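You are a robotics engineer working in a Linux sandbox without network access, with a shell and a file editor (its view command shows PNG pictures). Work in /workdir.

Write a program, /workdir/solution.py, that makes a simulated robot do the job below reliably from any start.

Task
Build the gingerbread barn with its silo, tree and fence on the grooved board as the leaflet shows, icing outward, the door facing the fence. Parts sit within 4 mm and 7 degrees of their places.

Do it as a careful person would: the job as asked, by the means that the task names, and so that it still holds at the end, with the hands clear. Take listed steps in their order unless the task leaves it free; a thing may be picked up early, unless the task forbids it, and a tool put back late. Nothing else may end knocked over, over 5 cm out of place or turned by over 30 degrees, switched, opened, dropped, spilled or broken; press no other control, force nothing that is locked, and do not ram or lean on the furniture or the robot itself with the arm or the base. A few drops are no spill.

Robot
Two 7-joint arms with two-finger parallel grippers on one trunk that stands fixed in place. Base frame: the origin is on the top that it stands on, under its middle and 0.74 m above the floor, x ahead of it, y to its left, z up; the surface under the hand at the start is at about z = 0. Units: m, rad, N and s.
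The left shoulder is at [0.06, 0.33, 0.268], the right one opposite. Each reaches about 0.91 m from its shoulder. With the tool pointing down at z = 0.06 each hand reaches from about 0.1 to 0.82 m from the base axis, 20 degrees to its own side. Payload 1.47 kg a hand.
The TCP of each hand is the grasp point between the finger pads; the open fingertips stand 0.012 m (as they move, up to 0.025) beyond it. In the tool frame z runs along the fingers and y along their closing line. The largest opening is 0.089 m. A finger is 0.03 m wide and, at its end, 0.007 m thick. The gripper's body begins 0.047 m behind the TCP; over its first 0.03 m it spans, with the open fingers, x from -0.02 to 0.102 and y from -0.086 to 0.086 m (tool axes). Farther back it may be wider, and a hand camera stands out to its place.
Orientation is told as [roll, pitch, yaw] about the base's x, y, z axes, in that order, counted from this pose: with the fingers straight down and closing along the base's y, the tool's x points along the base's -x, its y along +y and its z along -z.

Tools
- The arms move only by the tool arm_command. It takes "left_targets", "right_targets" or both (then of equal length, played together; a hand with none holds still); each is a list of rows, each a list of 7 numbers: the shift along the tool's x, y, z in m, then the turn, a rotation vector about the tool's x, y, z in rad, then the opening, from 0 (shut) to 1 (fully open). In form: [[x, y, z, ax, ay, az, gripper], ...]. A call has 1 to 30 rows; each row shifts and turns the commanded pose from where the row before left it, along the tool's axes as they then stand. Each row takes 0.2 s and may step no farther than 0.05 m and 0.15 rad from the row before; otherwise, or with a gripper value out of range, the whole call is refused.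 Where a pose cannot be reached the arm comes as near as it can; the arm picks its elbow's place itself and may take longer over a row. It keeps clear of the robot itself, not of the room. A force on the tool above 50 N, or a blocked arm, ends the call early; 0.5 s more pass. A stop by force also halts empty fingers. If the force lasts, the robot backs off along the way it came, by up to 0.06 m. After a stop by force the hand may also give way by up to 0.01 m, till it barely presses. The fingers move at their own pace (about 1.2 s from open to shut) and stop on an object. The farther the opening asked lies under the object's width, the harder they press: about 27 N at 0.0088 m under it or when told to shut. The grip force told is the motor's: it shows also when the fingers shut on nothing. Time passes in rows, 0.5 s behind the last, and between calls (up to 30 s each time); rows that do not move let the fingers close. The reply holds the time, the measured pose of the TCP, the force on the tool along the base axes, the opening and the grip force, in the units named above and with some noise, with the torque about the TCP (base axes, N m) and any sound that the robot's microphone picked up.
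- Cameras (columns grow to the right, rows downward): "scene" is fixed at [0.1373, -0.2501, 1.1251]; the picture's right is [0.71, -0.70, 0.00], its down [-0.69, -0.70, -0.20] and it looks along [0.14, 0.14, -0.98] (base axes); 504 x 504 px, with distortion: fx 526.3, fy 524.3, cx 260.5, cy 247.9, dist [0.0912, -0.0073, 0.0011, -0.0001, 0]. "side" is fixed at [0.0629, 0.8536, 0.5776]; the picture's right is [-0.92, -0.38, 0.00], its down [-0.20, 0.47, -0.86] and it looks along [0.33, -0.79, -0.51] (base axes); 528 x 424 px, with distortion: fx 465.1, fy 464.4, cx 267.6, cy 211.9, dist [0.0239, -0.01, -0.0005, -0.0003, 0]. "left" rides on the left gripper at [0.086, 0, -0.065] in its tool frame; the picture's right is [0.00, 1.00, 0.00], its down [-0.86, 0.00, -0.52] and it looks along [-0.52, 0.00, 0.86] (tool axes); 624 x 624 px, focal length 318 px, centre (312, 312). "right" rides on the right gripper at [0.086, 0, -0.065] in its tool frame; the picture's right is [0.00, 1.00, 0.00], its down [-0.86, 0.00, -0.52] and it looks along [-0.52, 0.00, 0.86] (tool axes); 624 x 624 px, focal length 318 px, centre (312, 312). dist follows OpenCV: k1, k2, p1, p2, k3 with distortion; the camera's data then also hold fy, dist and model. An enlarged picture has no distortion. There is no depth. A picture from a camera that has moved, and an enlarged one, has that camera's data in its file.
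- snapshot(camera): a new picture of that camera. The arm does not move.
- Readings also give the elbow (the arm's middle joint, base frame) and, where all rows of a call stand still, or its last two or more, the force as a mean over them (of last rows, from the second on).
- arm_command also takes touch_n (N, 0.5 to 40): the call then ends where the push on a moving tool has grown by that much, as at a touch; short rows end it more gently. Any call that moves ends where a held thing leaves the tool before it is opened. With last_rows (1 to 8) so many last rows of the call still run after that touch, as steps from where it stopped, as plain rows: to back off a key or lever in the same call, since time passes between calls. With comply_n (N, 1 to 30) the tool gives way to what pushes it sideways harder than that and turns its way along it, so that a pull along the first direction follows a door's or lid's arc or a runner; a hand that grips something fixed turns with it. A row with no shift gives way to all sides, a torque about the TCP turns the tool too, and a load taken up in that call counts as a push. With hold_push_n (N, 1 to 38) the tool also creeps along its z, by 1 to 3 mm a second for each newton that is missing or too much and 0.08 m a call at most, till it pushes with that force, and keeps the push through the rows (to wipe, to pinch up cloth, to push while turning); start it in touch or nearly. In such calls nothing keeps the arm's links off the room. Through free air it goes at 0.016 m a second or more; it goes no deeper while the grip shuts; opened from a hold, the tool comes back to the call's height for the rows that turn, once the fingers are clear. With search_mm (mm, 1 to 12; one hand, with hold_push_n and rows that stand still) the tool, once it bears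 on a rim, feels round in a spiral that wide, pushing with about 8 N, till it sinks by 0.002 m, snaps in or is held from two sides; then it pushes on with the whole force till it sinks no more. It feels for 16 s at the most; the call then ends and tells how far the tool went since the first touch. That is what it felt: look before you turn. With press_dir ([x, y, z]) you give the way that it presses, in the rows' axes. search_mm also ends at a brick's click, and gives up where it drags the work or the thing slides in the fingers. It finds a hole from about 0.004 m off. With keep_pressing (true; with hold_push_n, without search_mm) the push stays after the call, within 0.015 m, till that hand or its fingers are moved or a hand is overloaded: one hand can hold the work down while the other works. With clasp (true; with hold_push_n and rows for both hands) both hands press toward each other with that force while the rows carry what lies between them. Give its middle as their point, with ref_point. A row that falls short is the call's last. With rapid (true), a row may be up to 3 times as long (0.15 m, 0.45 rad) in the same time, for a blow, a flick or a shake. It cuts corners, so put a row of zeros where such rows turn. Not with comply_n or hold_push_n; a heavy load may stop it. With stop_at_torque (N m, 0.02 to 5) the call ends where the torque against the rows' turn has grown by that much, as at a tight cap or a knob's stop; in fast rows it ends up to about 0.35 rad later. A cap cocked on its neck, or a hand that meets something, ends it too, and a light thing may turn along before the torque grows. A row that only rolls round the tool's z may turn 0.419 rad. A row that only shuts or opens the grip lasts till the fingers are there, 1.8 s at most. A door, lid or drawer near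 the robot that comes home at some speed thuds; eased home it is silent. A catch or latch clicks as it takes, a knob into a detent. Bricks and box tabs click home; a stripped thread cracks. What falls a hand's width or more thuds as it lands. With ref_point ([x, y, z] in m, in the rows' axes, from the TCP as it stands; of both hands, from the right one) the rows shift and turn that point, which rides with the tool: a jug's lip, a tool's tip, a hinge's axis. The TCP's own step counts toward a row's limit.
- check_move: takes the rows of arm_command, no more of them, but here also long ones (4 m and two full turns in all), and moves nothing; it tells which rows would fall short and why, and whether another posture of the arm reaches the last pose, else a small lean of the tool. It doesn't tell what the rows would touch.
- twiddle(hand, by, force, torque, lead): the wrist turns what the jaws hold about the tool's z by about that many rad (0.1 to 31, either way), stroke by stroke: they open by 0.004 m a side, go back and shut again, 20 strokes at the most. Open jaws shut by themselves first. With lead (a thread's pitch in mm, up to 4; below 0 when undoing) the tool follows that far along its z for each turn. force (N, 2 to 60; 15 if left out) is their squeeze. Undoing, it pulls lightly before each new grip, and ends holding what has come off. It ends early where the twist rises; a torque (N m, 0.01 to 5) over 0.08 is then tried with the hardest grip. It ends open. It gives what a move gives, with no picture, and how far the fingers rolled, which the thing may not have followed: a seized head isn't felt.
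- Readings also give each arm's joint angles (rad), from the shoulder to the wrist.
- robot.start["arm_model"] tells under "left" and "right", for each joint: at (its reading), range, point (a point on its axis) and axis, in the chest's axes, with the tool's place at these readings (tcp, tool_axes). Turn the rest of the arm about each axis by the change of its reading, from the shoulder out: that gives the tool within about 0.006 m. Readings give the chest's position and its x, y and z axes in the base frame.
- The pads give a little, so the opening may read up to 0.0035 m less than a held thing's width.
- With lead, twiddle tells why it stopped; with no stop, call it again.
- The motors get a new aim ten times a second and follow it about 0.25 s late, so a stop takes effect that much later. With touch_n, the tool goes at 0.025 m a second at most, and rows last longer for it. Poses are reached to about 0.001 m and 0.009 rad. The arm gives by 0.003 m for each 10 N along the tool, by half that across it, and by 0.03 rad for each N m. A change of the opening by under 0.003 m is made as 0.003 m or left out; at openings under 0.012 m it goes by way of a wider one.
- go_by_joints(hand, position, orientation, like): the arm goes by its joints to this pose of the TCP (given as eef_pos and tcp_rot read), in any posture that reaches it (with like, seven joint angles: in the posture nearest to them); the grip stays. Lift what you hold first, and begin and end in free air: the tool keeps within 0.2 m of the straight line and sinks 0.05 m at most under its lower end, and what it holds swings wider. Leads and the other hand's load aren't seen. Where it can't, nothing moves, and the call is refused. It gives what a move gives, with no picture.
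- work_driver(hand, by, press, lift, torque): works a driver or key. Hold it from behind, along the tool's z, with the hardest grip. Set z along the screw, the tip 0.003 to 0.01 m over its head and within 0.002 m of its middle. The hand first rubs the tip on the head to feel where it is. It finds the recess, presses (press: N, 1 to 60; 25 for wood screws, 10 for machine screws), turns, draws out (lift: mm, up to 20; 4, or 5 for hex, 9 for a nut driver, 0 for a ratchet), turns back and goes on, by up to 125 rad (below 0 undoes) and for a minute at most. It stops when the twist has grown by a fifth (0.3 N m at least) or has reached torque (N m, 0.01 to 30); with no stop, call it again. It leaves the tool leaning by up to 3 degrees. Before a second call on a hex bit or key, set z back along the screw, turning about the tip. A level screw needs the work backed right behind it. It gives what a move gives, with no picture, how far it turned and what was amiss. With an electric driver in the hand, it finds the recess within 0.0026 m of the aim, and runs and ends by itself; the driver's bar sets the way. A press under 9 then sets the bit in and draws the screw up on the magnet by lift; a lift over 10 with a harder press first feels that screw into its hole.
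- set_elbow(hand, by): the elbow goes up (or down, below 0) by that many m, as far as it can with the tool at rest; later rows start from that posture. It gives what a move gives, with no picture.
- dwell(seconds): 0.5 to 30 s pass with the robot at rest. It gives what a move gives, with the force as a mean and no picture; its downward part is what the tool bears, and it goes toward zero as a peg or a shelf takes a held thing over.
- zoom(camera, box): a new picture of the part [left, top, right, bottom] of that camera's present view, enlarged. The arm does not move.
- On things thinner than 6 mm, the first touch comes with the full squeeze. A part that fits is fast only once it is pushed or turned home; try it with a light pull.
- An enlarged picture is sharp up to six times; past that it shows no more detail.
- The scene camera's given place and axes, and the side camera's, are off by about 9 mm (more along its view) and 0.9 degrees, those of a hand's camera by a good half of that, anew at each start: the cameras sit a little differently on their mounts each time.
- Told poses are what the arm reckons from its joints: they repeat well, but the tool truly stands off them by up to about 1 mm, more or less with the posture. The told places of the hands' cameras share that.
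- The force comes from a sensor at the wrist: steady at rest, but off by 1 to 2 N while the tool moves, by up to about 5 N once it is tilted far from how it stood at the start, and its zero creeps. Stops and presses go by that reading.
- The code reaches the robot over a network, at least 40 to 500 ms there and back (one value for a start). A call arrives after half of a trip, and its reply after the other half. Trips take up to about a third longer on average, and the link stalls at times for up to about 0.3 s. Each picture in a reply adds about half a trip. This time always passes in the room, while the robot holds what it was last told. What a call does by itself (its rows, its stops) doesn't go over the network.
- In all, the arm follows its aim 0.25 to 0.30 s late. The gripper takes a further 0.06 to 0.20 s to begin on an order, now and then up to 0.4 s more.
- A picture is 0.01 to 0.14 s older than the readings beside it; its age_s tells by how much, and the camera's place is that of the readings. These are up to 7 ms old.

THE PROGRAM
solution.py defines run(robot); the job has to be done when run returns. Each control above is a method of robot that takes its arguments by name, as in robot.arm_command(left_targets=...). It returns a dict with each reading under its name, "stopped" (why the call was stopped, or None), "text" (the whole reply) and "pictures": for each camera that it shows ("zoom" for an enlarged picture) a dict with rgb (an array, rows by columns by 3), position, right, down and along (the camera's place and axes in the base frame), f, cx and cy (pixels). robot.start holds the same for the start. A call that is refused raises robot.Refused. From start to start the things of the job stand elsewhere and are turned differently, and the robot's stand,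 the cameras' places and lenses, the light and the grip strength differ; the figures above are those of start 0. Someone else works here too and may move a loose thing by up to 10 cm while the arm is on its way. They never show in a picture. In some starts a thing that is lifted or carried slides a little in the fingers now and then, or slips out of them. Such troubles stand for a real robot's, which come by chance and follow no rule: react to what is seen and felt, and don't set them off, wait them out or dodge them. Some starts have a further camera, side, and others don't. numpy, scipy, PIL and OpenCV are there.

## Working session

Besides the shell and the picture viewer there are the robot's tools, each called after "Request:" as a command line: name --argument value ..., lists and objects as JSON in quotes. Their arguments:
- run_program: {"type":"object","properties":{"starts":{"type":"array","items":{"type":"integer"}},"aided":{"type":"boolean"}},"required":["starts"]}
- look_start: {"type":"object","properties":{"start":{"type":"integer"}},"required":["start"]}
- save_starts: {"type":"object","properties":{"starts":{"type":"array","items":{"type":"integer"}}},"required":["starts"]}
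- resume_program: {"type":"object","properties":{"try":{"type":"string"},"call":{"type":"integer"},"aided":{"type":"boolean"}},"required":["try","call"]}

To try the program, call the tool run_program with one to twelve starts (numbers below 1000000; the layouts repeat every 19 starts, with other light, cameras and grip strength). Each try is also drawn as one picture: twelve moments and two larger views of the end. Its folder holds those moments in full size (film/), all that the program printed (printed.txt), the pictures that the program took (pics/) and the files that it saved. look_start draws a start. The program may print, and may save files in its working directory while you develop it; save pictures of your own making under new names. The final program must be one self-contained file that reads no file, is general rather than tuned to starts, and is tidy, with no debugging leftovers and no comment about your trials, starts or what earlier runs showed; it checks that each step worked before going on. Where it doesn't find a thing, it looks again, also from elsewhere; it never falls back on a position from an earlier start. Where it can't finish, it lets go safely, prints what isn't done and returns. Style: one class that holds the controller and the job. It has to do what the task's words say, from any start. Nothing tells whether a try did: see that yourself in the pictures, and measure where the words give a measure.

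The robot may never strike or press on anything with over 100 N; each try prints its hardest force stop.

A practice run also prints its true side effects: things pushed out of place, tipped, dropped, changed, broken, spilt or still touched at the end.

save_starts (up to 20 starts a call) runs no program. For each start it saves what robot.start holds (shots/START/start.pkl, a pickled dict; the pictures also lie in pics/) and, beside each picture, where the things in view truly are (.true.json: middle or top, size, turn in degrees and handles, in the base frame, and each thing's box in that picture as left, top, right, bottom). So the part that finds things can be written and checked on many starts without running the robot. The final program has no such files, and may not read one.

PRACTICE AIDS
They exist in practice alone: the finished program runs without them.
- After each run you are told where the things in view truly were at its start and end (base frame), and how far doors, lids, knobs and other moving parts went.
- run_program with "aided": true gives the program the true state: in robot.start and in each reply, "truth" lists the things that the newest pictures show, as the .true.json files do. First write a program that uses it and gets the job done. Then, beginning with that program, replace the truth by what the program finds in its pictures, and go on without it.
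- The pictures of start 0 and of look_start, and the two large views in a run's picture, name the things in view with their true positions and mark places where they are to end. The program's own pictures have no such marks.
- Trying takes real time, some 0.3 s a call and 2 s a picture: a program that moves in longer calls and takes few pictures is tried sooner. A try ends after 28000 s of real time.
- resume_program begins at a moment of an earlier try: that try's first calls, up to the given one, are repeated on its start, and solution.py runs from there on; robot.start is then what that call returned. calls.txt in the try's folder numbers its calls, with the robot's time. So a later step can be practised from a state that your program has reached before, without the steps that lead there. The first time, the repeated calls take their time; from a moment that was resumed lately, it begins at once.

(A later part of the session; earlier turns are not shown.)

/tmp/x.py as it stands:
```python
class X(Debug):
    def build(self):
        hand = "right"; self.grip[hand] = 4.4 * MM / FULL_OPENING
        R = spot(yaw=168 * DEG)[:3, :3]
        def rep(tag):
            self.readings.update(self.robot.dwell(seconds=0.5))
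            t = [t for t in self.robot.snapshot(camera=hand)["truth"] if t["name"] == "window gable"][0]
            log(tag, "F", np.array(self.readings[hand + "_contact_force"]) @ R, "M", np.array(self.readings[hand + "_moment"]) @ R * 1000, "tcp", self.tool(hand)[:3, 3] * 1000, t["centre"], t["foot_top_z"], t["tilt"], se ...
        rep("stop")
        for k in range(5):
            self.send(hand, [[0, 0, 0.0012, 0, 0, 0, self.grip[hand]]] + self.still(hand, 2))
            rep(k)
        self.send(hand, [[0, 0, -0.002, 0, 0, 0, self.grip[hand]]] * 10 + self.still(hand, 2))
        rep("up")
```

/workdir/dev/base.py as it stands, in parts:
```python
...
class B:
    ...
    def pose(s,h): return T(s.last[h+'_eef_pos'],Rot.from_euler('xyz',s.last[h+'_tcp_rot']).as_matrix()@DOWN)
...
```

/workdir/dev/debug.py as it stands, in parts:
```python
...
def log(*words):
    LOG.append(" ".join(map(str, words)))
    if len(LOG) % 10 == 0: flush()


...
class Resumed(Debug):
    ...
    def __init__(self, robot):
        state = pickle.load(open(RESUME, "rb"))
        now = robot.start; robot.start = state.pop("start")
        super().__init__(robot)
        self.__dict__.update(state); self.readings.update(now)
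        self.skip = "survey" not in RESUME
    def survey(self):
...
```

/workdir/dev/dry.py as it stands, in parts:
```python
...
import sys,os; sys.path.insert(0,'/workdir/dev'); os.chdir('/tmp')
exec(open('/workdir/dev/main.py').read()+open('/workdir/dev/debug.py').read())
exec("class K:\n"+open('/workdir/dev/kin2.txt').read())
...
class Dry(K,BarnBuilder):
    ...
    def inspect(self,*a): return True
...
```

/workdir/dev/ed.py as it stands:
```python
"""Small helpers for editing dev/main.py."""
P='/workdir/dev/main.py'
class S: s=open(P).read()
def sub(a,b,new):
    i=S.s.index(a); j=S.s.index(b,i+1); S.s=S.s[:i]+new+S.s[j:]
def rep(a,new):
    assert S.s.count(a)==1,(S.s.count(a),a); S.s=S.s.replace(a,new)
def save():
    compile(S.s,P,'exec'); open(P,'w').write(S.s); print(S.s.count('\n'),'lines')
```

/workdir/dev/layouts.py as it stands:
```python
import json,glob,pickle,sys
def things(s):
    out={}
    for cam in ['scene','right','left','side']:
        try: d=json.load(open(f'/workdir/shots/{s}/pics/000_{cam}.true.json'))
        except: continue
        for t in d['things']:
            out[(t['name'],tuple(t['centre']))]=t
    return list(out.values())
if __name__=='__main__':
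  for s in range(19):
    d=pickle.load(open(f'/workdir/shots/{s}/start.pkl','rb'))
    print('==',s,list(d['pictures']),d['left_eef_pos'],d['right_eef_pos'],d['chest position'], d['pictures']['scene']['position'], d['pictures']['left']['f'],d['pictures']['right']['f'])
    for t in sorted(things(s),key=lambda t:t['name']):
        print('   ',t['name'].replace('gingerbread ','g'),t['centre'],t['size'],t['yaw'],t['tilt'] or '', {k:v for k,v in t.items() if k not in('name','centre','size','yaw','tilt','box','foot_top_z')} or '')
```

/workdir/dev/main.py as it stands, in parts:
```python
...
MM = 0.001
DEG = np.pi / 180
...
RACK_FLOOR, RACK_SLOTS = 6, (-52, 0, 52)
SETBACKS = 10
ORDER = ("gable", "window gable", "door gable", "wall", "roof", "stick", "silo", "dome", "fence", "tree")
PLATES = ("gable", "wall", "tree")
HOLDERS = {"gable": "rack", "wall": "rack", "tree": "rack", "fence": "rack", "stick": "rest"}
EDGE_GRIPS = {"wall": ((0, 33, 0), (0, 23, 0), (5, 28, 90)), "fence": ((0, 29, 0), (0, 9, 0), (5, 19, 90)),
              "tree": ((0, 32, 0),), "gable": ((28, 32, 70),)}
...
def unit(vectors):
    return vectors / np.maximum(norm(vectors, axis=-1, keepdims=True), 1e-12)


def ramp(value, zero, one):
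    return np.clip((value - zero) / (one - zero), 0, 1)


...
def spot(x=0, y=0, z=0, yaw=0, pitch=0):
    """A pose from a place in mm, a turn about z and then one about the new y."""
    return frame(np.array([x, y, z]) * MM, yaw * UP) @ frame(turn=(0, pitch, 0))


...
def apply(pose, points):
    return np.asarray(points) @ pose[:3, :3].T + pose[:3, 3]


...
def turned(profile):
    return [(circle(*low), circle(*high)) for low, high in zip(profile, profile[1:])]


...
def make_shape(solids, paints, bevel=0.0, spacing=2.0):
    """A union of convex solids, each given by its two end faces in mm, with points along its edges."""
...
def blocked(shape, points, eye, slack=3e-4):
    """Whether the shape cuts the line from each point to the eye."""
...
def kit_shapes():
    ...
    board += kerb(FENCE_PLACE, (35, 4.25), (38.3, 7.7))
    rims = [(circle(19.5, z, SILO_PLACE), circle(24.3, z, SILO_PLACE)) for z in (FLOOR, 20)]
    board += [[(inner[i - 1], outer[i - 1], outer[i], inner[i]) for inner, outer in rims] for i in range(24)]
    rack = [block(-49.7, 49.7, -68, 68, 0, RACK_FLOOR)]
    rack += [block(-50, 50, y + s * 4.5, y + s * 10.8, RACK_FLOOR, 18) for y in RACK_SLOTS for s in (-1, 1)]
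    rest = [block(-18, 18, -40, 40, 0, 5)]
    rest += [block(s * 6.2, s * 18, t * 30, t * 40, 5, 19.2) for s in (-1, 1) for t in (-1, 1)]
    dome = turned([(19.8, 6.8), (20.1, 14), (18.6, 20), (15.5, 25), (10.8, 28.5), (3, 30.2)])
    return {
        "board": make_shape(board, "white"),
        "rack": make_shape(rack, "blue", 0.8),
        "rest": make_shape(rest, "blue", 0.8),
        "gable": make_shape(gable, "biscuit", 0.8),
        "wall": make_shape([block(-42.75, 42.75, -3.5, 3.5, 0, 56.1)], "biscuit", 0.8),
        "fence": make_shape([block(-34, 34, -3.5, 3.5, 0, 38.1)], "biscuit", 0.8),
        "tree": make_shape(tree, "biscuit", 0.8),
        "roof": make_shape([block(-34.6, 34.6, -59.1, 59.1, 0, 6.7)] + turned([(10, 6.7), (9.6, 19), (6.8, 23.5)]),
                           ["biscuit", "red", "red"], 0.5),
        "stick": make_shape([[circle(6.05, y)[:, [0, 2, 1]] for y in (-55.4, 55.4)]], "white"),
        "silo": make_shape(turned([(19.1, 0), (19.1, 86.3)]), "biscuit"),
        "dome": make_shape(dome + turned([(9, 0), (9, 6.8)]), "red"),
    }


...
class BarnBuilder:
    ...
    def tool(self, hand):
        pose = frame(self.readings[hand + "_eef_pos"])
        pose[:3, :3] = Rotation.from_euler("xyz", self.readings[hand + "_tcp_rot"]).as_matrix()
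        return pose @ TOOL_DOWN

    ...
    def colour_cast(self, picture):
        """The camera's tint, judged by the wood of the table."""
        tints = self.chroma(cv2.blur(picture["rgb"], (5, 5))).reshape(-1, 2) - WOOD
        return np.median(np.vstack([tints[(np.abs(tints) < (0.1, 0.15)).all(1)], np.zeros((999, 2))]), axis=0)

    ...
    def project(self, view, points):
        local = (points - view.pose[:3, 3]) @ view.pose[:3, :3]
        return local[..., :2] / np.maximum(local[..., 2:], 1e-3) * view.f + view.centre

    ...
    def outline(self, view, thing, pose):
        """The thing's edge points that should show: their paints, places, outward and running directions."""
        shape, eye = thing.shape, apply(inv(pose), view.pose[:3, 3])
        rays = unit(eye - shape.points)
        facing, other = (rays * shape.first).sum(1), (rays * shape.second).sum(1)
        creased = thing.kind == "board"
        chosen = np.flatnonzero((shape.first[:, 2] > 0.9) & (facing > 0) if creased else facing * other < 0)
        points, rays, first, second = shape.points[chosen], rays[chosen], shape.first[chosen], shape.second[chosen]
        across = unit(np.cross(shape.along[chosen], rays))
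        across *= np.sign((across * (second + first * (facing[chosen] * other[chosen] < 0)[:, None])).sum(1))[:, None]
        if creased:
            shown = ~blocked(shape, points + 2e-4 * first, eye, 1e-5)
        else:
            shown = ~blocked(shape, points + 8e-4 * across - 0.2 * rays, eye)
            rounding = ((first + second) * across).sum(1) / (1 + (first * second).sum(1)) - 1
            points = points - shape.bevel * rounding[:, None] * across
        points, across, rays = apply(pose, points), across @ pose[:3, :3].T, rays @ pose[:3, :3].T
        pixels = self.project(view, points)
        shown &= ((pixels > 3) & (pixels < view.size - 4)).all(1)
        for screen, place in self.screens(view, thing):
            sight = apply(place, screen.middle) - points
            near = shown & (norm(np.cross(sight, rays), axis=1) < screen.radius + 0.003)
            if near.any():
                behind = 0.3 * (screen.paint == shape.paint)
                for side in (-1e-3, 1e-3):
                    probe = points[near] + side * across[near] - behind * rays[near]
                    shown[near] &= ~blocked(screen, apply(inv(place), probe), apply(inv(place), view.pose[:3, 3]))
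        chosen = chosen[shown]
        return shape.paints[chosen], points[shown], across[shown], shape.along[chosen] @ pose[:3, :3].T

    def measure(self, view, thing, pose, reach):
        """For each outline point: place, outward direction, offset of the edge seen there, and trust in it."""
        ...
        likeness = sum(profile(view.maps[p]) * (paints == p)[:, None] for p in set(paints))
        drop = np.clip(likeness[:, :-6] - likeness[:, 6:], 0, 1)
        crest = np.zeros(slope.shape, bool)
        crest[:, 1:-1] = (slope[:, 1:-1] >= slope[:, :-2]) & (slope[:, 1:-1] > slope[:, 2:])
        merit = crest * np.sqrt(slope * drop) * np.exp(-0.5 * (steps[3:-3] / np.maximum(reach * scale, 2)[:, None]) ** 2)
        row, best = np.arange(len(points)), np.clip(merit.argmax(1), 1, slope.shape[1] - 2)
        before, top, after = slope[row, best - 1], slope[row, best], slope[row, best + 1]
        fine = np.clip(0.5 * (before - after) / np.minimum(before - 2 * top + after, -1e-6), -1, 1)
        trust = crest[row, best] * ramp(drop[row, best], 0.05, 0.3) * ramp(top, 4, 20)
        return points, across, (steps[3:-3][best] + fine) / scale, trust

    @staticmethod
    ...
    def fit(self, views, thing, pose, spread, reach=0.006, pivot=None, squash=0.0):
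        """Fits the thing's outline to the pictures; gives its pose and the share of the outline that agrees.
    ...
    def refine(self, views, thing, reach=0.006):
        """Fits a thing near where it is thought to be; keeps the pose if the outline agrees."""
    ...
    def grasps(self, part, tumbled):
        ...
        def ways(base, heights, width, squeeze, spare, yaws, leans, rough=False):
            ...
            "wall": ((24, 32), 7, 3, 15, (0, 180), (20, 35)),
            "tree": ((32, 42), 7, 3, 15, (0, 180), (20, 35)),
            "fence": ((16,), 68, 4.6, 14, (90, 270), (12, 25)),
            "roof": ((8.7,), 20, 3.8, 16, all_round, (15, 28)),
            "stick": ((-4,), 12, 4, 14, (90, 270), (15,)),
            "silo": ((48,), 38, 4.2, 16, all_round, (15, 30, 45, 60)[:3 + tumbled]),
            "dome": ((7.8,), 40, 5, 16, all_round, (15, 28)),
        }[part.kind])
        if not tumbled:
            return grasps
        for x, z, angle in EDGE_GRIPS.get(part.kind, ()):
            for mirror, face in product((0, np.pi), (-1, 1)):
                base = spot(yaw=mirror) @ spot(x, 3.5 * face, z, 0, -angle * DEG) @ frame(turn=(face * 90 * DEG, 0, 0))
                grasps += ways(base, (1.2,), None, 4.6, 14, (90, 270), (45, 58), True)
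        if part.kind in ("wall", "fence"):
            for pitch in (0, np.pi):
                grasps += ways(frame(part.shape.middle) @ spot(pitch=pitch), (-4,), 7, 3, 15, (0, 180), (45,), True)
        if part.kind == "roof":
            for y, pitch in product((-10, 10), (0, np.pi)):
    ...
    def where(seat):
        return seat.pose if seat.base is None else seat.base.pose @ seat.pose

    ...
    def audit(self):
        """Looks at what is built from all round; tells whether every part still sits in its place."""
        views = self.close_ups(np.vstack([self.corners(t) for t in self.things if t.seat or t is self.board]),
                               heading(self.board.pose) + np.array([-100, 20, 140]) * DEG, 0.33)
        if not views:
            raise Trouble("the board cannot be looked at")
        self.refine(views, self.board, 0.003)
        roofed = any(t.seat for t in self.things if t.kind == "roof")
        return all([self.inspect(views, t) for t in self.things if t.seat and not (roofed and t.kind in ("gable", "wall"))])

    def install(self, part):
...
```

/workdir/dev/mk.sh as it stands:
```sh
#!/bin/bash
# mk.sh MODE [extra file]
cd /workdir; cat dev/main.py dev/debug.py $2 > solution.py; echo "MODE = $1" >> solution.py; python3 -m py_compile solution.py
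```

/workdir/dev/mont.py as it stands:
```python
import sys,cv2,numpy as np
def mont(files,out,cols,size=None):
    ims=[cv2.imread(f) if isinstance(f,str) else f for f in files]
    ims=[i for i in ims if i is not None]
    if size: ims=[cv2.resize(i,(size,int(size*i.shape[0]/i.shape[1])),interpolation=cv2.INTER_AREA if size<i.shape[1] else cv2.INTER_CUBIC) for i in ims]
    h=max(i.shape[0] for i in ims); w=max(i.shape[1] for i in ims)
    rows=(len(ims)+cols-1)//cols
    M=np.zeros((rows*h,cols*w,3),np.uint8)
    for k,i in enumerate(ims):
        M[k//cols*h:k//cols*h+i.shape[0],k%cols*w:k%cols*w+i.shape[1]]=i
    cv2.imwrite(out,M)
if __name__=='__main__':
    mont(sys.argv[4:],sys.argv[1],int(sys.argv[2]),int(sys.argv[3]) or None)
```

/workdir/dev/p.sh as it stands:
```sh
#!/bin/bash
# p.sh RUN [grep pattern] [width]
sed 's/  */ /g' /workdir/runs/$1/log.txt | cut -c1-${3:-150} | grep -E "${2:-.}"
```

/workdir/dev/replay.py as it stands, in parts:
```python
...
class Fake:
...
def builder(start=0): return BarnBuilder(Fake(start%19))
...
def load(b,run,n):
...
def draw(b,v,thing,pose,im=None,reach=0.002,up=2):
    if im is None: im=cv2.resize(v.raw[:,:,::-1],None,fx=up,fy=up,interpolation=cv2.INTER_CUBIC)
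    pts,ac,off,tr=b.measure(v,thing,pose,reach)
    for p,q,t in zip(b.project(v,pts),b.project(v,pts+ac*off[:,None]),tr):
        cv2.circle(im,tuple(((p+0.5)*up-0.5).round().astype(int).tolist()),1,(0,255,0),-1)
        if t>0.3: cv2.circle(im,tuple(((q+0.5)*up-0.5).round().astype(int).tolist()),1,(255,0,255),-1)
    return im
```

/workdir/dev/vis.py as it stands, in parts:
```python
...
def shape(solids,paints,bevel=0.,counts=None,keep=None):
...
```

View /tmp/m.png

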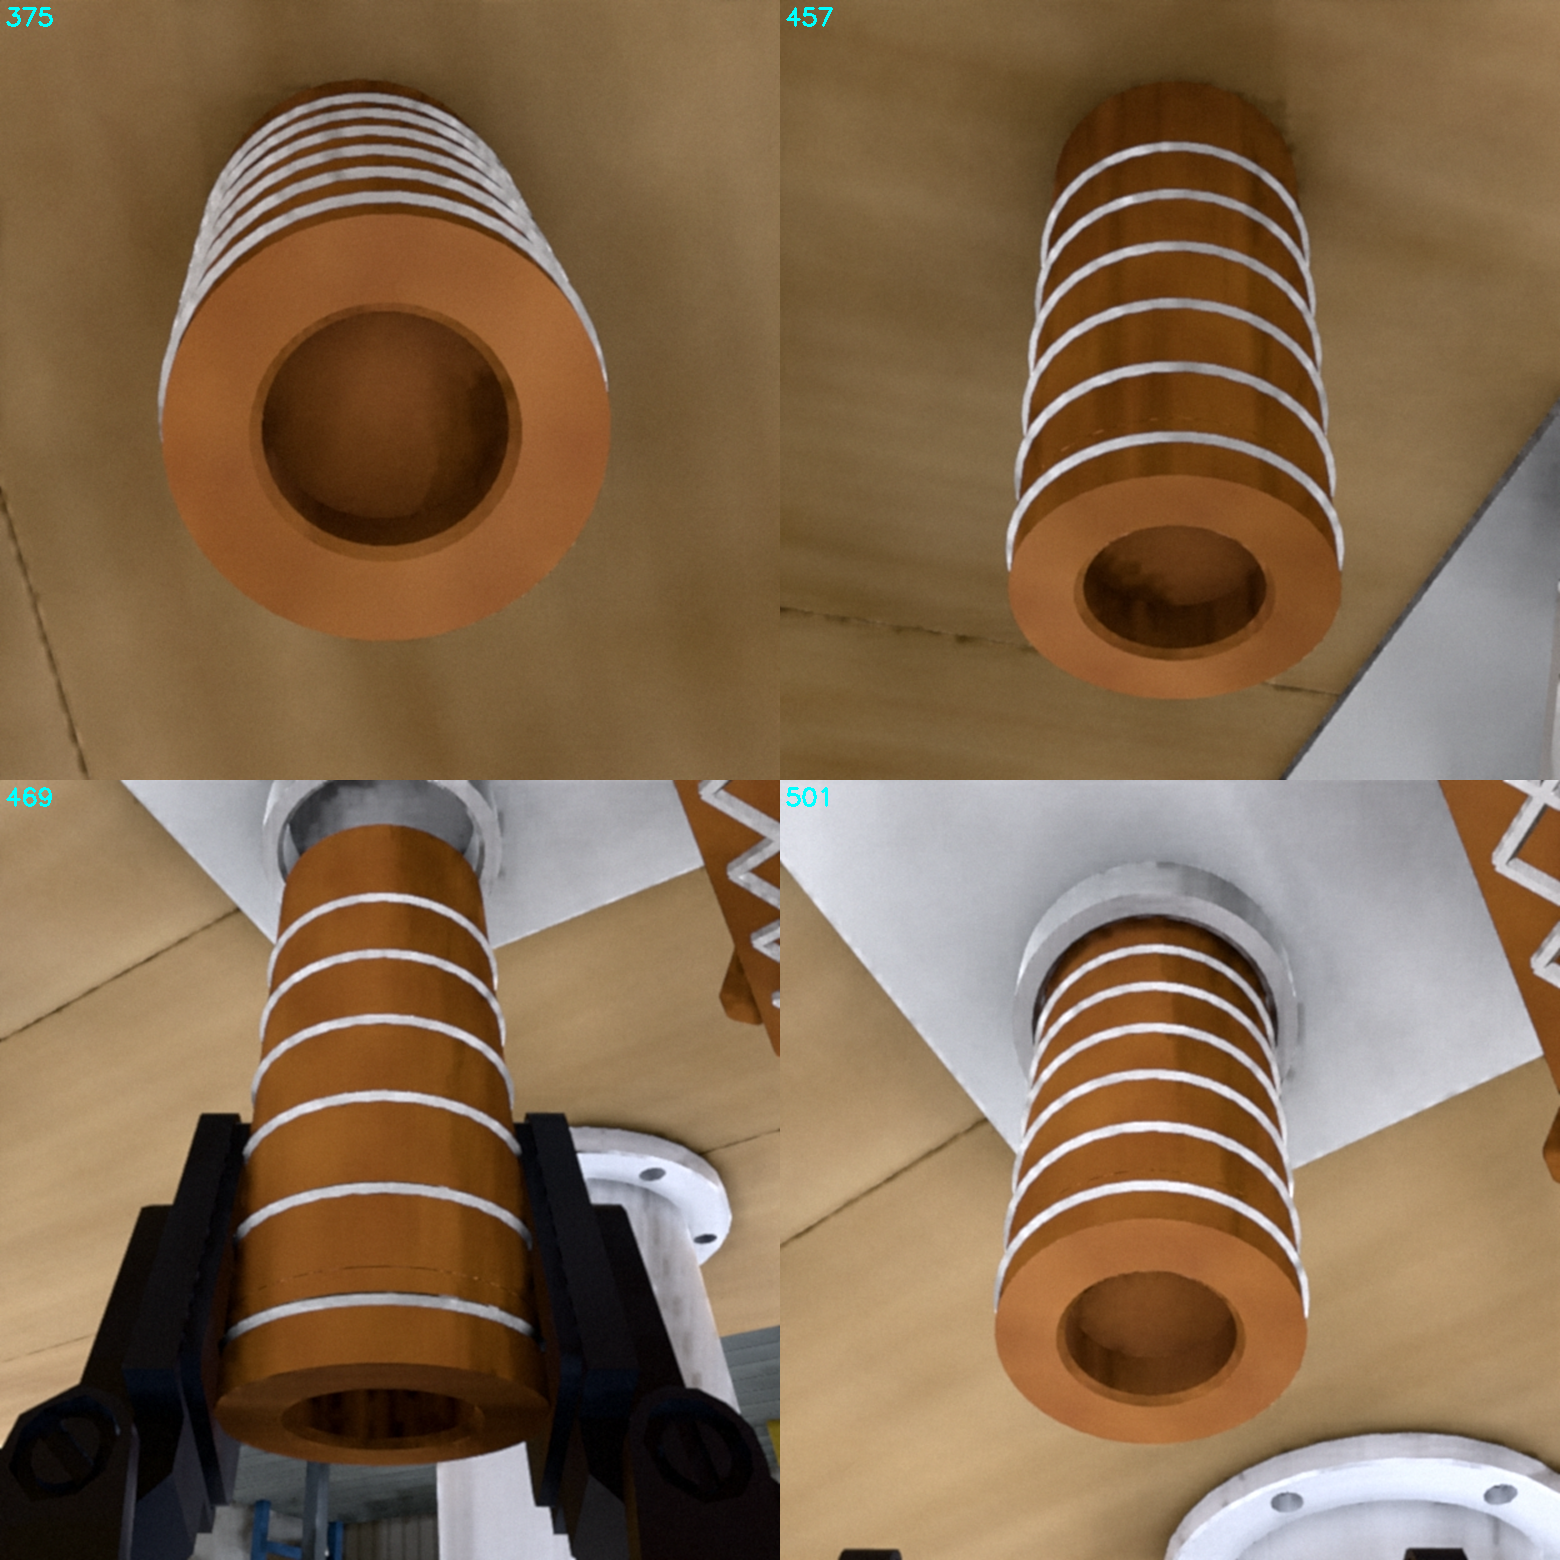

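```bash
cd /workdir; cat dev/replay.py; cat > /tmp/r.py <<'E'
import sys; sys.path.insert(0,'/workdir/dev')
from replay import *
b=builder(4)
for n in (457,501,375):
    v=load(b,'runs/034_start4',n); t=[t for t in b.things if t.kind=='silo'][0]
    b.refine([v],t); P=t.pose
    eye=apply(inv(P),v.pose[:3,3]); a=np.arctan2(eye[1],eye[0])
    for da in (0,0.9):
      z=np.arange(0,86,0.05); pts=apply(P,np.c_[np.full(len(z),19.1*np.cos(a+da)),np.full(len(z),19.1*np.sin(a+da)),z]*MM)
      w=cv2.remap(v.maps['white'].astype(np.float32),b.project(v,pts)[None].astype(np.float32),None,cv2.INTER_LINEAR)[0]
      on=w>0.35; e=z[1:][on[1:]!=on[:-1]]
      d=unit(eye-np.array([0,0,.05])); print(n,da,'slant',round(np.arccos(d[2])/DEG),e)
E
python3 /tmp/r.py; dev/p.sh 034_start2 "." 260 | sed -n '/plan wind/,/TROUBLE/p' | head -60
```

```text
"""Offline replay of the views of a run."""
import sys,glob,json,pickle,numpy as np,cv2
sys.path.insert(0,'/workdir/dev')
from main import *
np.set_printoptions(precision=2,suppress=True,linewidth=200)
class Fake:
    def __init__(s,start=0): s.start=pickle.load(open(f'/workdir/shots/{start}/start.pkl','rb'))
def builder(start=0): return BarnBuilder(Fake(start%19))
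def index(run):
    out={}
    for f in sorted(glob.glob(f'{run}/pics/*.json')):
        if 'true' in f: continue
        j=json.load(open(f)); out.setdefault((tuple(j['position']),tuple(j['along']),round(j['f'],1),round(j['cx'],1),j.get('age_s')),f[:-5]+'.png')
    return out
_idx={}
def load(b,run,n):
    d=pickle.load(open(f'{run}/view{n:04d}.pkl','rb'))
    if run not in _idx: _idx[run]=index(run)
    p=d['pic']; f=_idx[run][(tuple(p['position']),tuple(p['along']),round(p['f'],1),round(p['cx'],1),p.get('age_s'))]
    p=dict(p); p['rgb']=cv2.imread(f)[:,:,::-1].copy()
    v=b.make_view(d['hand'] or 'scene',p,d['pose']); v.hand,v.tool=d['hand'],d['tool']
    if d['hand']: v.fingers=b.hand_model(d['opening'])
    b.things=[]
    for name,kind,pose,held,seat in d['things']:
        if kind not in b.shapes: kind='dome'; pose=None
        t=SimpleNamespace(name=name,kind=kind,shape=b.shapes[kind],pose=pose,base=None,seat=None,held=held,stays=[]); b.things.append(t)
        if kind=='board': b.board=t
    v.d=d; v.file=f; v.raw=p['rgb']
    return v
def views(run): return [int(f[-8:-4]) for f in sorted(glob.glob(f'{run}/view*.pkl'))]
def draw(b,v,thing,pose,im=None,reach=0.002,up=2):
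    if im is None: im=cv2.resize(v.raw[:,:,::-1],None,fx=up,fy=up,interpolation=cv2.INTER_CUBIC)
    pts,ac,off,tr=b.measure(v,thing,pose,reach)
    for p,q,t in zip(b.project(v,pts),b.project(v,pts+ac*off[:,None]),tr):
        cv2.circle(im,tuple(((p+0.5)*up-0.5).round().astype(int).tolist()),1,(0,255,0),-1)
        if t>0.3: cv2.circle(im,tuple(((q+0.5)*up-0.5).round().astype(int).tolist()),1,(255,0,255),-1)
    return im
457 0 slant 40 [18.05 20.3  30.15 32.4  42.45 44.5  54.6  56.6  66.9  68.7  79.05 80.7 ]
457 0.9 slant 40 [16.55 20.4  28.95 32.55 41.2  44.65 53.5  56.75 65.75 68.8  78.15 80.9 ]
501 0 slant 35 [ 6.45 17.05 20.5  29.4  32.65 41.65 44.7  54.   56.7  66.3  68.8  78.55 80.95]
501 0.9 slant 35 [ 3.8  15.55 21.35 28.   33.35 40.25 45.35 52.65 57.15 65.15 69.15 77.4  80.95]
375 0 slant 16 [ 5.75 11.25 18.4  24.15 31.15 37.25 43.75 50.35 56.4  63.55 68.85]
375 0.9 slant 16 [38.35 40.2  51.25 53.8  63.45]
[316 t=475.9] plan window gable right 0 10.42 0
[323 t=484.2] refine window gable 0.9783 [-0.15 -0.03 0.54] [-0.45 3.02 0.81]
[327 t=491.1] gripped window gable 6.7 8.2
[331] swivel right [-1.27 -0.7 0.63 2.82 0.48 0.97 0.33] [ 0.04 -0.17 0.52]
[332 t=500.3] refine rack 0.876 [ 0.04 0.04 -0.5 ] [-0.44 0.42 0.35]
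[333 t=500.3] slide window gable 1 68.88 [66511.1 88000. ] 0
[333 t=500.3] in hand window gable 0.7717 [0. 0.04 0. ] [ 0.96 0. -1.4 ]
[333 t=500.3] near seat 0.9296 [-0.07 -0.05 0. ]
[334] swivel right [-1.27 -0.62 0.67 2.86 0.5 0.86 0.34] [ 0.05 -0.19 0.53]
[335 t=503.1] slide window gable 1 71.27 [71171.5 88000. ] 0
[335 t=503.1] in hand window gable 0.9091 [ 0. -0.15 -0. ] [ 1.62 0. -0.59]
[335 t=503.1] near seat 0.9719 [-0.06 0.15 0. ]
[336] swivel right [-1.28 -0.52 0.72 2.9 0.52 0.72 0.35] [ 0.06 -0.21 0.54]
[336 t=509.2] lowered window gable 0 True -0.05667 [-0. -0. 0.] [ 0.38 -0.94 -0.06]
 [343 check_move] right hand would fall short: row 20, 21 (row 20: the arm would meet the robot's body; short by 0.006 m and 0.0 rad; no clear posture reaches the last pose from here)
 [345 check_move] right hand would fall short: row 20, 21 (row 20: the arm would meet the robot's body; short by 0.007 m and 0.0 rad; no clear posture reaches the last pose from here)
 [347 check_move] right hand would fall short: row 21 (row 21: the arm would meet the robot's body; short by 0.025 m and 0.0 rad; no clear posture reaches the last pose from here)
 [349 check_move] right hand would fall short: row 20, 21 (row 20: the arm would meet the robot's body; short by 0.011 m and 0.0 rad; no clear posture reaches the last pose from here)
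 [351 check_move] right hand would fall short: row 21 (row 21: the arm would meet the robot's body; short by 0.009 m and 0.0 rad; no clear posture reaches the last pose from here)
 [353 check_move] right hand would fall short: row 21 (row 21: the arm would meet the robot's body; short by 0.021 m and 0.0 rad; no clear posture reaches the last pose from here)
 [355 check_move] right hand would fall short: row 15, 16, 17, 18, 19, 20, 21 (row 15: the arm would meet the robot's body; short by 0.032 m and 0.297 rad; no clear posture reaches the last pose from here; it does with the tool turned by [-0.175, -
 [357 check_move] right hand would fall short: row 15, 16, 17, 18, 19, 20, 21 (row 15: joint 2, 4 at its end (1 is at the shoulder); short by 0.028 m and 0.279 rad; no clear posture reaches the last pose from here)
[357 t=542.2] TROUBLE no hand can take the window gable to its place
```

```bash
cd /workdir; cat > /tmp/e.py <<'E'
import sys; sys.path.insert(0,'/workdir/dev')
from ed import *
rep('''        "silo": make_shape(turned([(19.1, 0), (19.1, 86.3)]), "biscuit"),''',
'''        "silo": make_shape(turned([(19.1, 0), (19.1, 86.3)]) + rings, ["biscuit"] + ["icing"] * len(rings)),''')
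rep('''    return {
        "board"''','''    rings = [turned([(RR, z - RH), (RR, z + RH)])[0] for z in RZ + np.arange(20, 81, 12)]
    return {
        "board"''')
rep('''            shown = ~blocked(shape, points + 8e-4 * across - 0.2 * rays, eye)
''','''            behind = 0.2 * (shape.paints[chosen] != "icing")[:, None]
            shown = ~blocked(shape, points + 8e-4 * across - behind * rays, eye)
''')
rep("SETBACKS = 10","SETBACKS = 10\nRR, RH, RZ = 19.9, 0.5, 0")
save()
E
python3 /tmp/e.py; cat > /tmp/r.py <<'E'
import sys,re; sys.path.insert(0,'/workdir/dev')
from replay import *
import main
cases=[]
for run in ['runs/034_start4','runs/034_start0','runs/034_start1']:
    L=open(run+'/log.txt').read()
    cases+=[(run,int(m)) for m in re.findall(r'\[(\d+) t=[\d.]+\] (?:refine|inspect) silo',L)[:3]]
print(cases)
for RR,RH,RZ in [(19.9,.5,0),(19.6,.5,0),(20.2,.5,0),(19.9,.8,0),(19.9,.3,0),(19.9,.5,.4),(19.6,.8,0)]:
    main.RR,main.RH,main.RZ=RR,RH,RZ; b=builder(4); out=[]
    for run,n in cases:
        b.cast=builder(int(run.split('start')[1])).cast if 0 else {c:b.colour_cast(p) for c,p in Fake(int(run.split('start')[1])).start['pictures'].items()}
        v=load(b,run,n); t=[t for t in b.things if t.kind=='silo'][0]
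        P,s=b.fit([v],t,t.pose,[0.003,0.003,3e-4,.002,.002,.01,1e-4],0.003)
        _,_,off,tr=b.measure(v,t,P,0.001)
        out.append(f"{s:.2f}/{np.sqrt(np.mean(off[tr>.3]**2))*1000:.2f}")
    print(RR,RH,RZ,out)
E
python3 /tmp/r.py
```

```text
1424 lines
[('runs/034_start4', 375), ('runs/034_start4', 457), ('runs/034_start4', 501), ('runs/034_start0', 333), ('runs/034_start0', 368), ('runs/034_start0', 466), ('runs/034_start1', 360), ('runs/034_start1', 376), ('runs/034_start1', 497)]
19.9 0.5 0 ['0.36/0.50', '0.85/0.28', '0.71/0.28', '0.83/0.34', '0.66/0.33', '0.49/0.53', '0.87/0.25', '0.74/0.26', '0.52/0.55']
19.6 0.5 0 ['0.33/0.49', '0.83/0.32', '0.73/0.29', '0.79/0.38', '0.64/0.34', '0.46/0.58', '0.87/0.29', '0.74/0.29', '0.48/0.55']
20.2 0.5 0 ['0.39/0.52', '0.92/0.27', '0.76/0.18', '0.90/0.27', '0.68/0.19', '0.47/0.37', '0.92/0.24', '0.77/0.21', '0.50/0.41']
19.9 0.8 0 ['0.35/0.51', '0.85/0.29', '0.71/0.28', '0.83/0.33', '0.67/0.27', '0.50/0.46', '0.86/0.27', '0.75/0.27', '0.53/0.52']
19.9 0.3 0 ['0.35/0.48', '0.84/0.28', '0.71/0.27', '0.80/0.33', '0.65/0.31', '0.47/0.52', '0.86/0.25', '0.74/0.26', '0.51/0.52']
19.9 0.5 0.4 ['0.34/0.57', '0.85/0.28', '0.70/0.27', '0.83/0.33', '0.65/0.33', '0.47/0.55', '0.86/0.27', '0.75/0.27', '0.50/0.52']
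19.6 0.8 0 ['0.30/0.50', '0.84/0.31', '0.71/0.28', '0.79/0.37', '0.64/0.34', '0.47/0.54', '0.87/0.29', '0.74/0.30', '0.50/0.57']
```

```bash
cd /workdir; sed -i 's/for RR,RH,RZ in .*/for RR,RH,RZ in [(20.2,.5,0),(20.4,.5,0),(20.6,.5,0),(20.2,.8,0),(20.4,.8,0),(20.4,.5,-.4)]:/' /tmp/r.py; python3 /tmp/r.py; sed -i 's/RR, RH, RZ = 19.9, 0.5, 0/RR, RH, RZ = 20.3, 0.6, 0/' dev/main.py; cat > /tmp/s.py <<'E'
import sys; sys.path.insert(0,'/workdir/dev')
from replay import *
from mont import mont
ims=[]
for run,n in [('runs/034_start4',375),('runs/034_start4',469),('runs/034_start0',466),('runs/034_start4',596)]:
    b=builder(int(run.split('start')[1])); v=load(b,run,n); t=[t for t in b.things if t.kind=='silo'][0]
    P=v.tool@t.held if v.d['load'] else t.pose
    P,s=b.fit([v],t,P,[0.003,0.003,3e-4,.002,.002,.01,1e-4],0.003); print(s)
    im=draw(b,v,t,P,up=3); c=(b.project(v,apply(P,t.shape.middle))*3).astype(int); r=int(v.f*3*0.055/norm(v.pose[:3,3]-P[:3,3]-[0,0,.04]))
    ims.append(cv2.resize(im[max(c[1]-r,0):c[1]+r,max(c[0]-r,0):c[0]+r],(640,640),interpolation=cv2.INTER_AREA))
mont(ims,'/tmp/m.png',2,None)
E
python3 /tmp/s.py
```

```text
[('runs/034_start4', 375), ('runs/034_start4', 457), ('runs/034_start4', 501), ('runs/034_start0', 333), ('runs/034_start0', 368), ('runs/034_start0', 466), ('runs/034_start1', 360), ('runs/034_start1', 376), ('runs/034_start1', 497)]
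20.2 0.5 0 ['0.39/0.52', '0.92/0.27', '0.76/0.18', '0.90/0.27', '0.68/0.19', '0.47/0.37', '0.92/0.24', '0.77/0.21', '0.50/0.41']
20.4 0.5 0 ['0.40/0.54', '0.91/0.30', '0.75/0.22', '0.93/0.33', '0.66/0.20', '0.51/0.28', '0.93/0.28', '0.77/0.21', '0.50/0.33']
20.6 0.5 0 ['0.46/0.48', '0.81/0.39', '0.73/0.29', '0.85/0.39', '0.62/0.27', '0.46/0.25', '0.89/0.35', '0.78/0.25', '0.49/0.30']
20.2 0.8 0 ['0.38/0.48', '0.90/0.29', '0.76/0.21', '0.88/0.29', '0.67/0.20', '0.47/0.34', '0.91/0.26', '0.78/0.21', '0.49/0.35']
20.4 0.8 0 ['0.39/0.53', '0.86/0.34', '0.75/0.24', '0.88/0.32', '0.66/0.22', '0.51/0.25', '0.89/0.32', '0.78/0.22', '0.51/0.31']
20.4 0.5 -0.4 ['0.39/0.51', '0.86/0.34', '0.75/0.25', '0.89/0.33', '0.66/0.24', '0.50/0.28', '0.90/0.32', '0.79/0.22', '0.49/0.36']
0.37155963302752293
0.665
0.49473684210526314
0.4720812182741117
```

View /tmp/m.png

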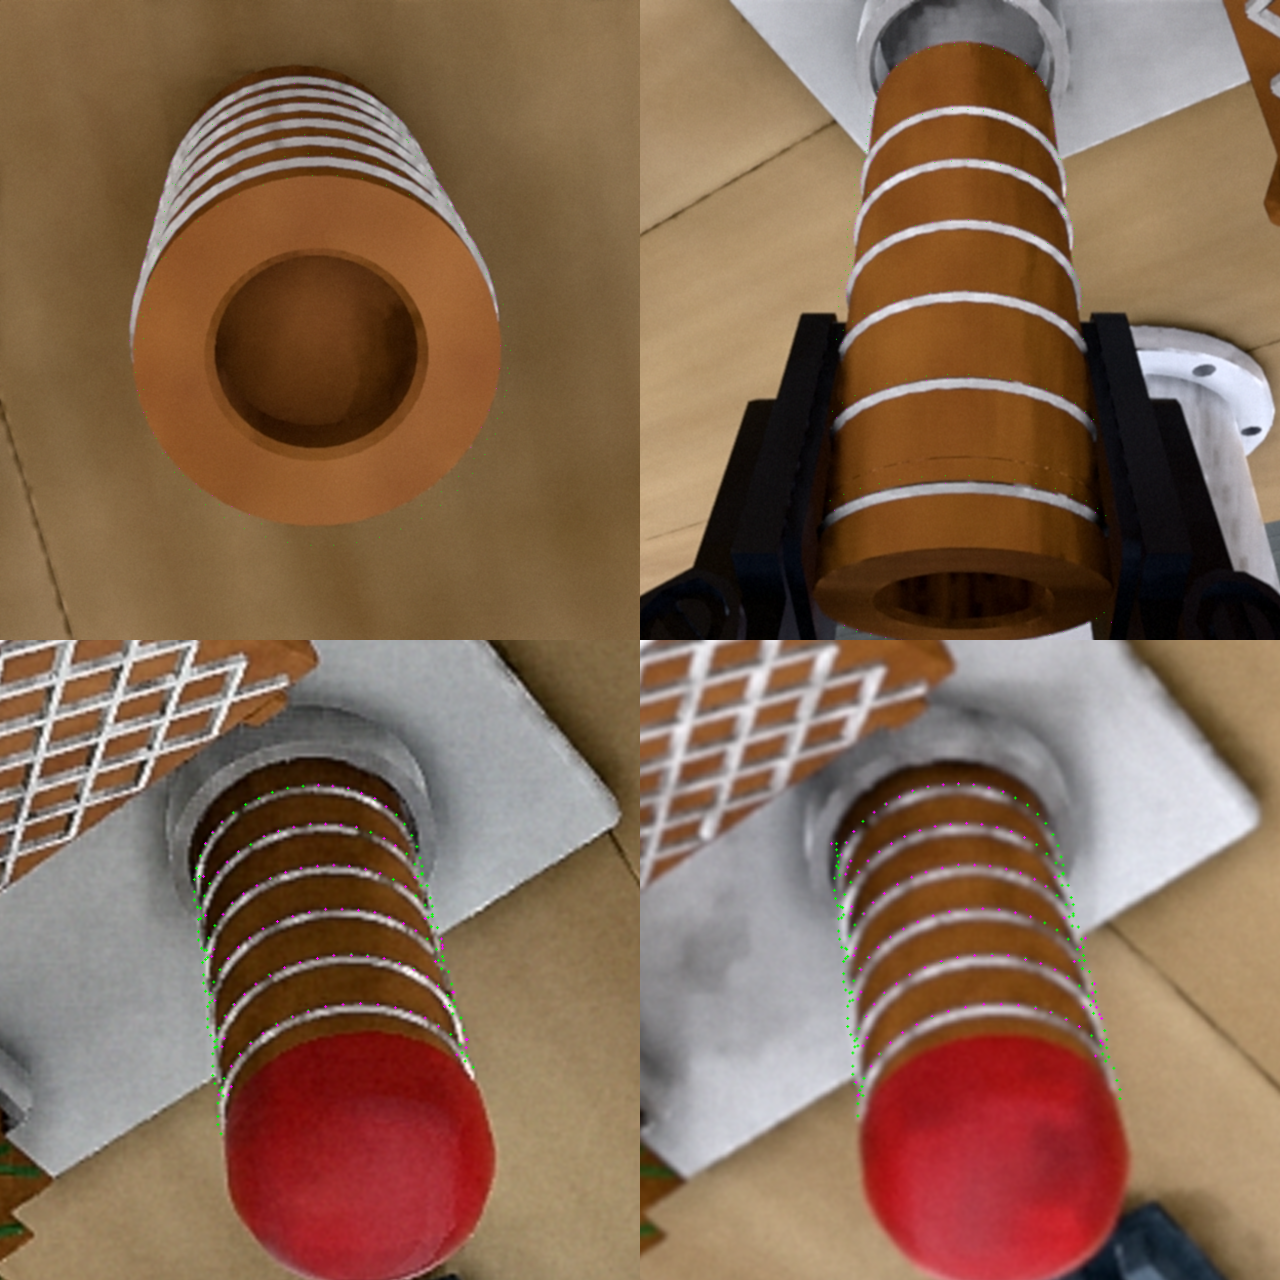

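```bash
cd /workdir; cat > /tmp/e.py <<'E'
import sys; sys.path.insert(0,'/workdir/dev')
from ed import *
rep('''            behind = 0.2 * (shape.paints[chosen] != "icing")[:, None]
            shown = ~blocked(shape, points + 8e-4 * across - behind * rays, eye)
''','''            backed = blocked(shape, points + 8e-4 * across - 0.2 * rays, eye)
            shown = np.where(shape.paints[chosen] == "icing", backed & ~blocked(shape, points + 8e-4 * across, eye), ~backed)
''')
save()
E
python3 /tmp/e.py; sed -i 's/round().astype(int).tolist()),1,/round().astype(int).tolist()),int(up>2)*2+1,/g' dev/replay.py; python3 /tmp/s.py;  sed -i 's/for RR,RH,RZ in .*/for RR,RH,RZ in [(20.0,.6,0),(20.3,.6,0),(20.5,.6,0)]:/' /tmp/r.py; python3 /tmp/r.py
```

```text
1424 lines
0.4057971014492754
0.8012820512820513
0.6825396825396826
0.6412213740458015
[('runs/034_start4', 375), ('runs/034_start4', 457), ('runs/034_start4', 501), ('runs/034_start0', 333), ('runs/034_start0', 368), ('runs/034_start0', 466), ('runs/034_start1', 360), ('runs/034_start1', 376), ('runs/034_start1', 497)]
20.0 0.6 0 ['0.36/0.41', '0.86/0.31', '0.88/0.28', '0.86/0.31', '0.89/0.25', '0.64/0.50', '0.88/0.28', '0.90/0.23', '0.67/0.50']
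20.3 0.6 0 ['0.41/0.32', '0.85/0.29', '0.90/0.24', '0.91/0.31', '0.91/0.21', '0.68/0.36', '0.95/0.26', '0.93/0.20', '0.68/0.38']
20.5 0.6 0 ['0.45/0.27', '0.84/0.32', '0.92/0.25', '0.86/0.35', '0.88/0.22', '0.68/0.25', '0.92/0.29', '0.94/0.23', '0.70/0.29']
```

View /tmp/m.png

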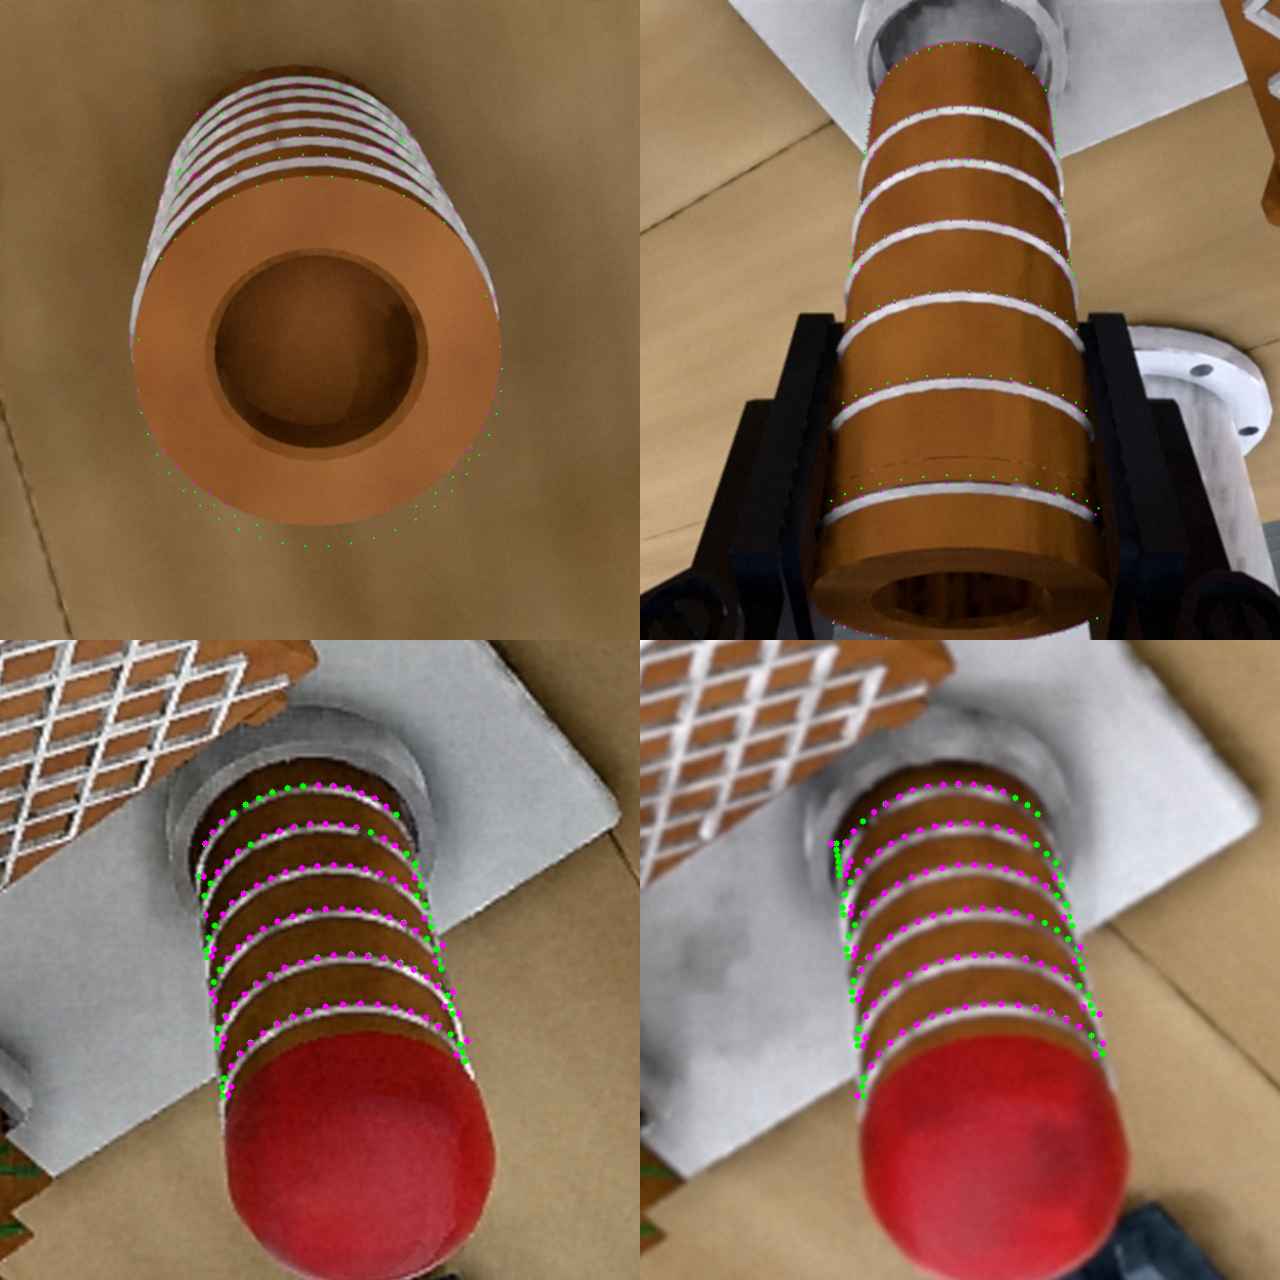

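```bash
cd /workdir; cat > /tmp/e.py <<'E'
import sys; sys.path.insert(0,'/workdir/dev')
from ed import *
rep('''            shown = np.where(shape.paints[chosen] == "icing", backed & ~blocked(shape, points + 8e-4 * across, eye), ~backed)
''','''            ringed = backed & (rays[:, 2] < 0.92) & ~blocked(shape, points + 8e-4 * across, eye)
            shown = np.where(shape.paints[chosen] == "icing", ringed, ~backed)
''')
rep('''ramp(top, 4, 20)
''','''ramp(top, 4, 20)
        trust *= (paints != "icing") | (reach < 0.0022)
''')
rep("turned([(RR, z - RH), (RR, z + RH)])[0] for z in RZ + np.arange(20, 81, 12)]","turned([(20.3, z - 0.6), (20.3, z + 0.6)])[0] for z in range(20, 81, 12)]")
rep("\nRR, RH, RZ = 20.3, 0.6, 0","")
# gable grips off its middle
rep('''        if not tumbled:
            return grasps
''','''        for x in (-22, 22) if part.kind == "gable" else ():
            aside = ways(spot(x), (52,), 7, 3, 15, (0, 180), (50, 60))
            grasps += [grasp for grasp in aside if grasp.pose[0, 2] * x < -1]
        if not tumbled:
            return grasps
''')
rep('''        roofed = any(t.seat for t in self.things if t.kind == "roof")
        return all([self.inspect(views, t) for t in self.things if t.seat and not (roofed and t.kind in ("gable", "wall"))])
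''','''        sound = True
        for part in [t for name in ORDER[::-1] for t in self.things if t.name == name and t.seat]:
            if not any(other.seat for other in self.things if other.kind == COVERS.get(part.kind)):
                sound &= self.inspect(views, part)
        return sound
''')
rep('''EDGE_GRIPS =''','''COVERS = {"gable": "roof", "wall": "roof", "silo": "dome"}
EDGE_GRIPS =''')
save()
E
python3 /tmp/e.py; python3 /tmp/s.py;  sed -i 's/for RR,RH,RZ in .*/for RR,RH,RZ in [(20.3,.6,0)]:/' /tmp/r.py; python3 /tmp/r.py
python3 - <<'E'
p='/workdir/dev/debug.py'; s=open(p).read()
s=s.replace("        self.__dict__.update(state); self.readings.update(now)\n","        state.pop('shapes'); self.__dict__.update(state); self.readings.update(now)\n        for t in self.things: t.shape = self.shapes[t.kind]\n")
open(p,'w').write(s)
E
ls runs/034_start2/state* | head -3; echo 'RESUME="/workdir/'$(ls runs/034_start2/state* | head -1)'"' > /tmp/x.py; dev/mk.sh Resumed /tmp/x.py; python3 dev/dry.py 2
```

```text
1432 lines
0.1896551724137931
0.8012820512820513
0.48
0.5040650406504065
[('runs/034_start4', 375), ('runs/034_start4', 457), ('runs/034_start4', 501), ('runs/034_start0', 333), ('runs/034_start0', 368), ('runs/034_start0', 466), ('runs/034_start1', 360), ('runs/034_start1', 376), ('runs/034_start1', 497)]
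20.3 0.6 0 ['0.19/0.31', '0.85/0.29', '0.90/0.24', '0.88/0.34', '0.89/0.23', '0.48/0.61', '0.95/0.26', '0.93/0.20', '0.68/0.38']
runs/034_start2/state0284_window_gable.pkl
runs/034_start2/state0357_survey.pkl
runs/034_start2/state0395_window_gable.pkl
2 cal6 cal6 wind:l2/9.0@50 door:l/2.7 wall:l1/2.9 wall:r/5.9@40 roof:r/2.1 roof:r/4.4@28 stic:l1/6.2 silo:l/7.0@15 silo:l/1.1 dome:r/4.1@15 fenc:r/3.8@12 tree:r/4.4@20 (105 checks, 11s)
[-1.48 -0.53 -0.    1.38 -0.    1.67 -2.94] [ 2.99 -0.04  0.    1.95  0.    1.83  2.82] [ 1.17 -0.25 -0.    1.67 -0.    1.72  0.15]
```

```bash
cd /workdir; cat > /tmp/s2.py <<'E'
import sys; sys.path.insert(0,'/workdir/dev')
from replay import *
from mont import mont
b=builder(4); v=load(b,'runs/034_start4',375); t=[t for t in b.things if t.kind=='silo'][0]
print(b.cast)
for y,x in [(350,160),(480,310),(560,310),(300,60),(200,560),(66,290)]: print(y,x,v.raw[y,x],v.warm[y,x].round(2),v.yellow[y,x].round(2),v.maps['biscuit'][y,x].round(2))
im0=draw(b,v,t,t.pose,up=2.01,reach=0.006)
b.note=print; b.refine([v],t)
P,s=b.fit([v],t,t.pose,[0.01,0.01,3e-4,.002,.002,.01,1e-4],0.006); print(s,P[:3,3]*1000)
mont([im0,draw(b,v,t,P,up=2.01)],'/tmp/m.png',2,700)
E
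python3 /tmp/s2.py
```

```text
{'scene': array([0.03, 0.01]), 'right': array([0.03, 0.  ]), 'left': array([ 0.01, -0.02]), 'side': array([-0.02, -0.03])}
350 160 [146  88  42] 0.45 0.64 1.0
480 310 [150  97  52] 0.4 0.57 1.0
560 310 [121  91  53] 0.24 0.5 0.0
300 60 [122  95  59] 0.22 0.44 0.0
200 560 [128 103  68] 0.18 0.38 0.0
66 290 [74 39  8] 0.54 1.12 1.0
refine silo 0.21428571428571427 [ 0. -0.  0.] [0. 0. 0.]
0.1896551724137931 [470.73 -80.74  -0.2 ]
```

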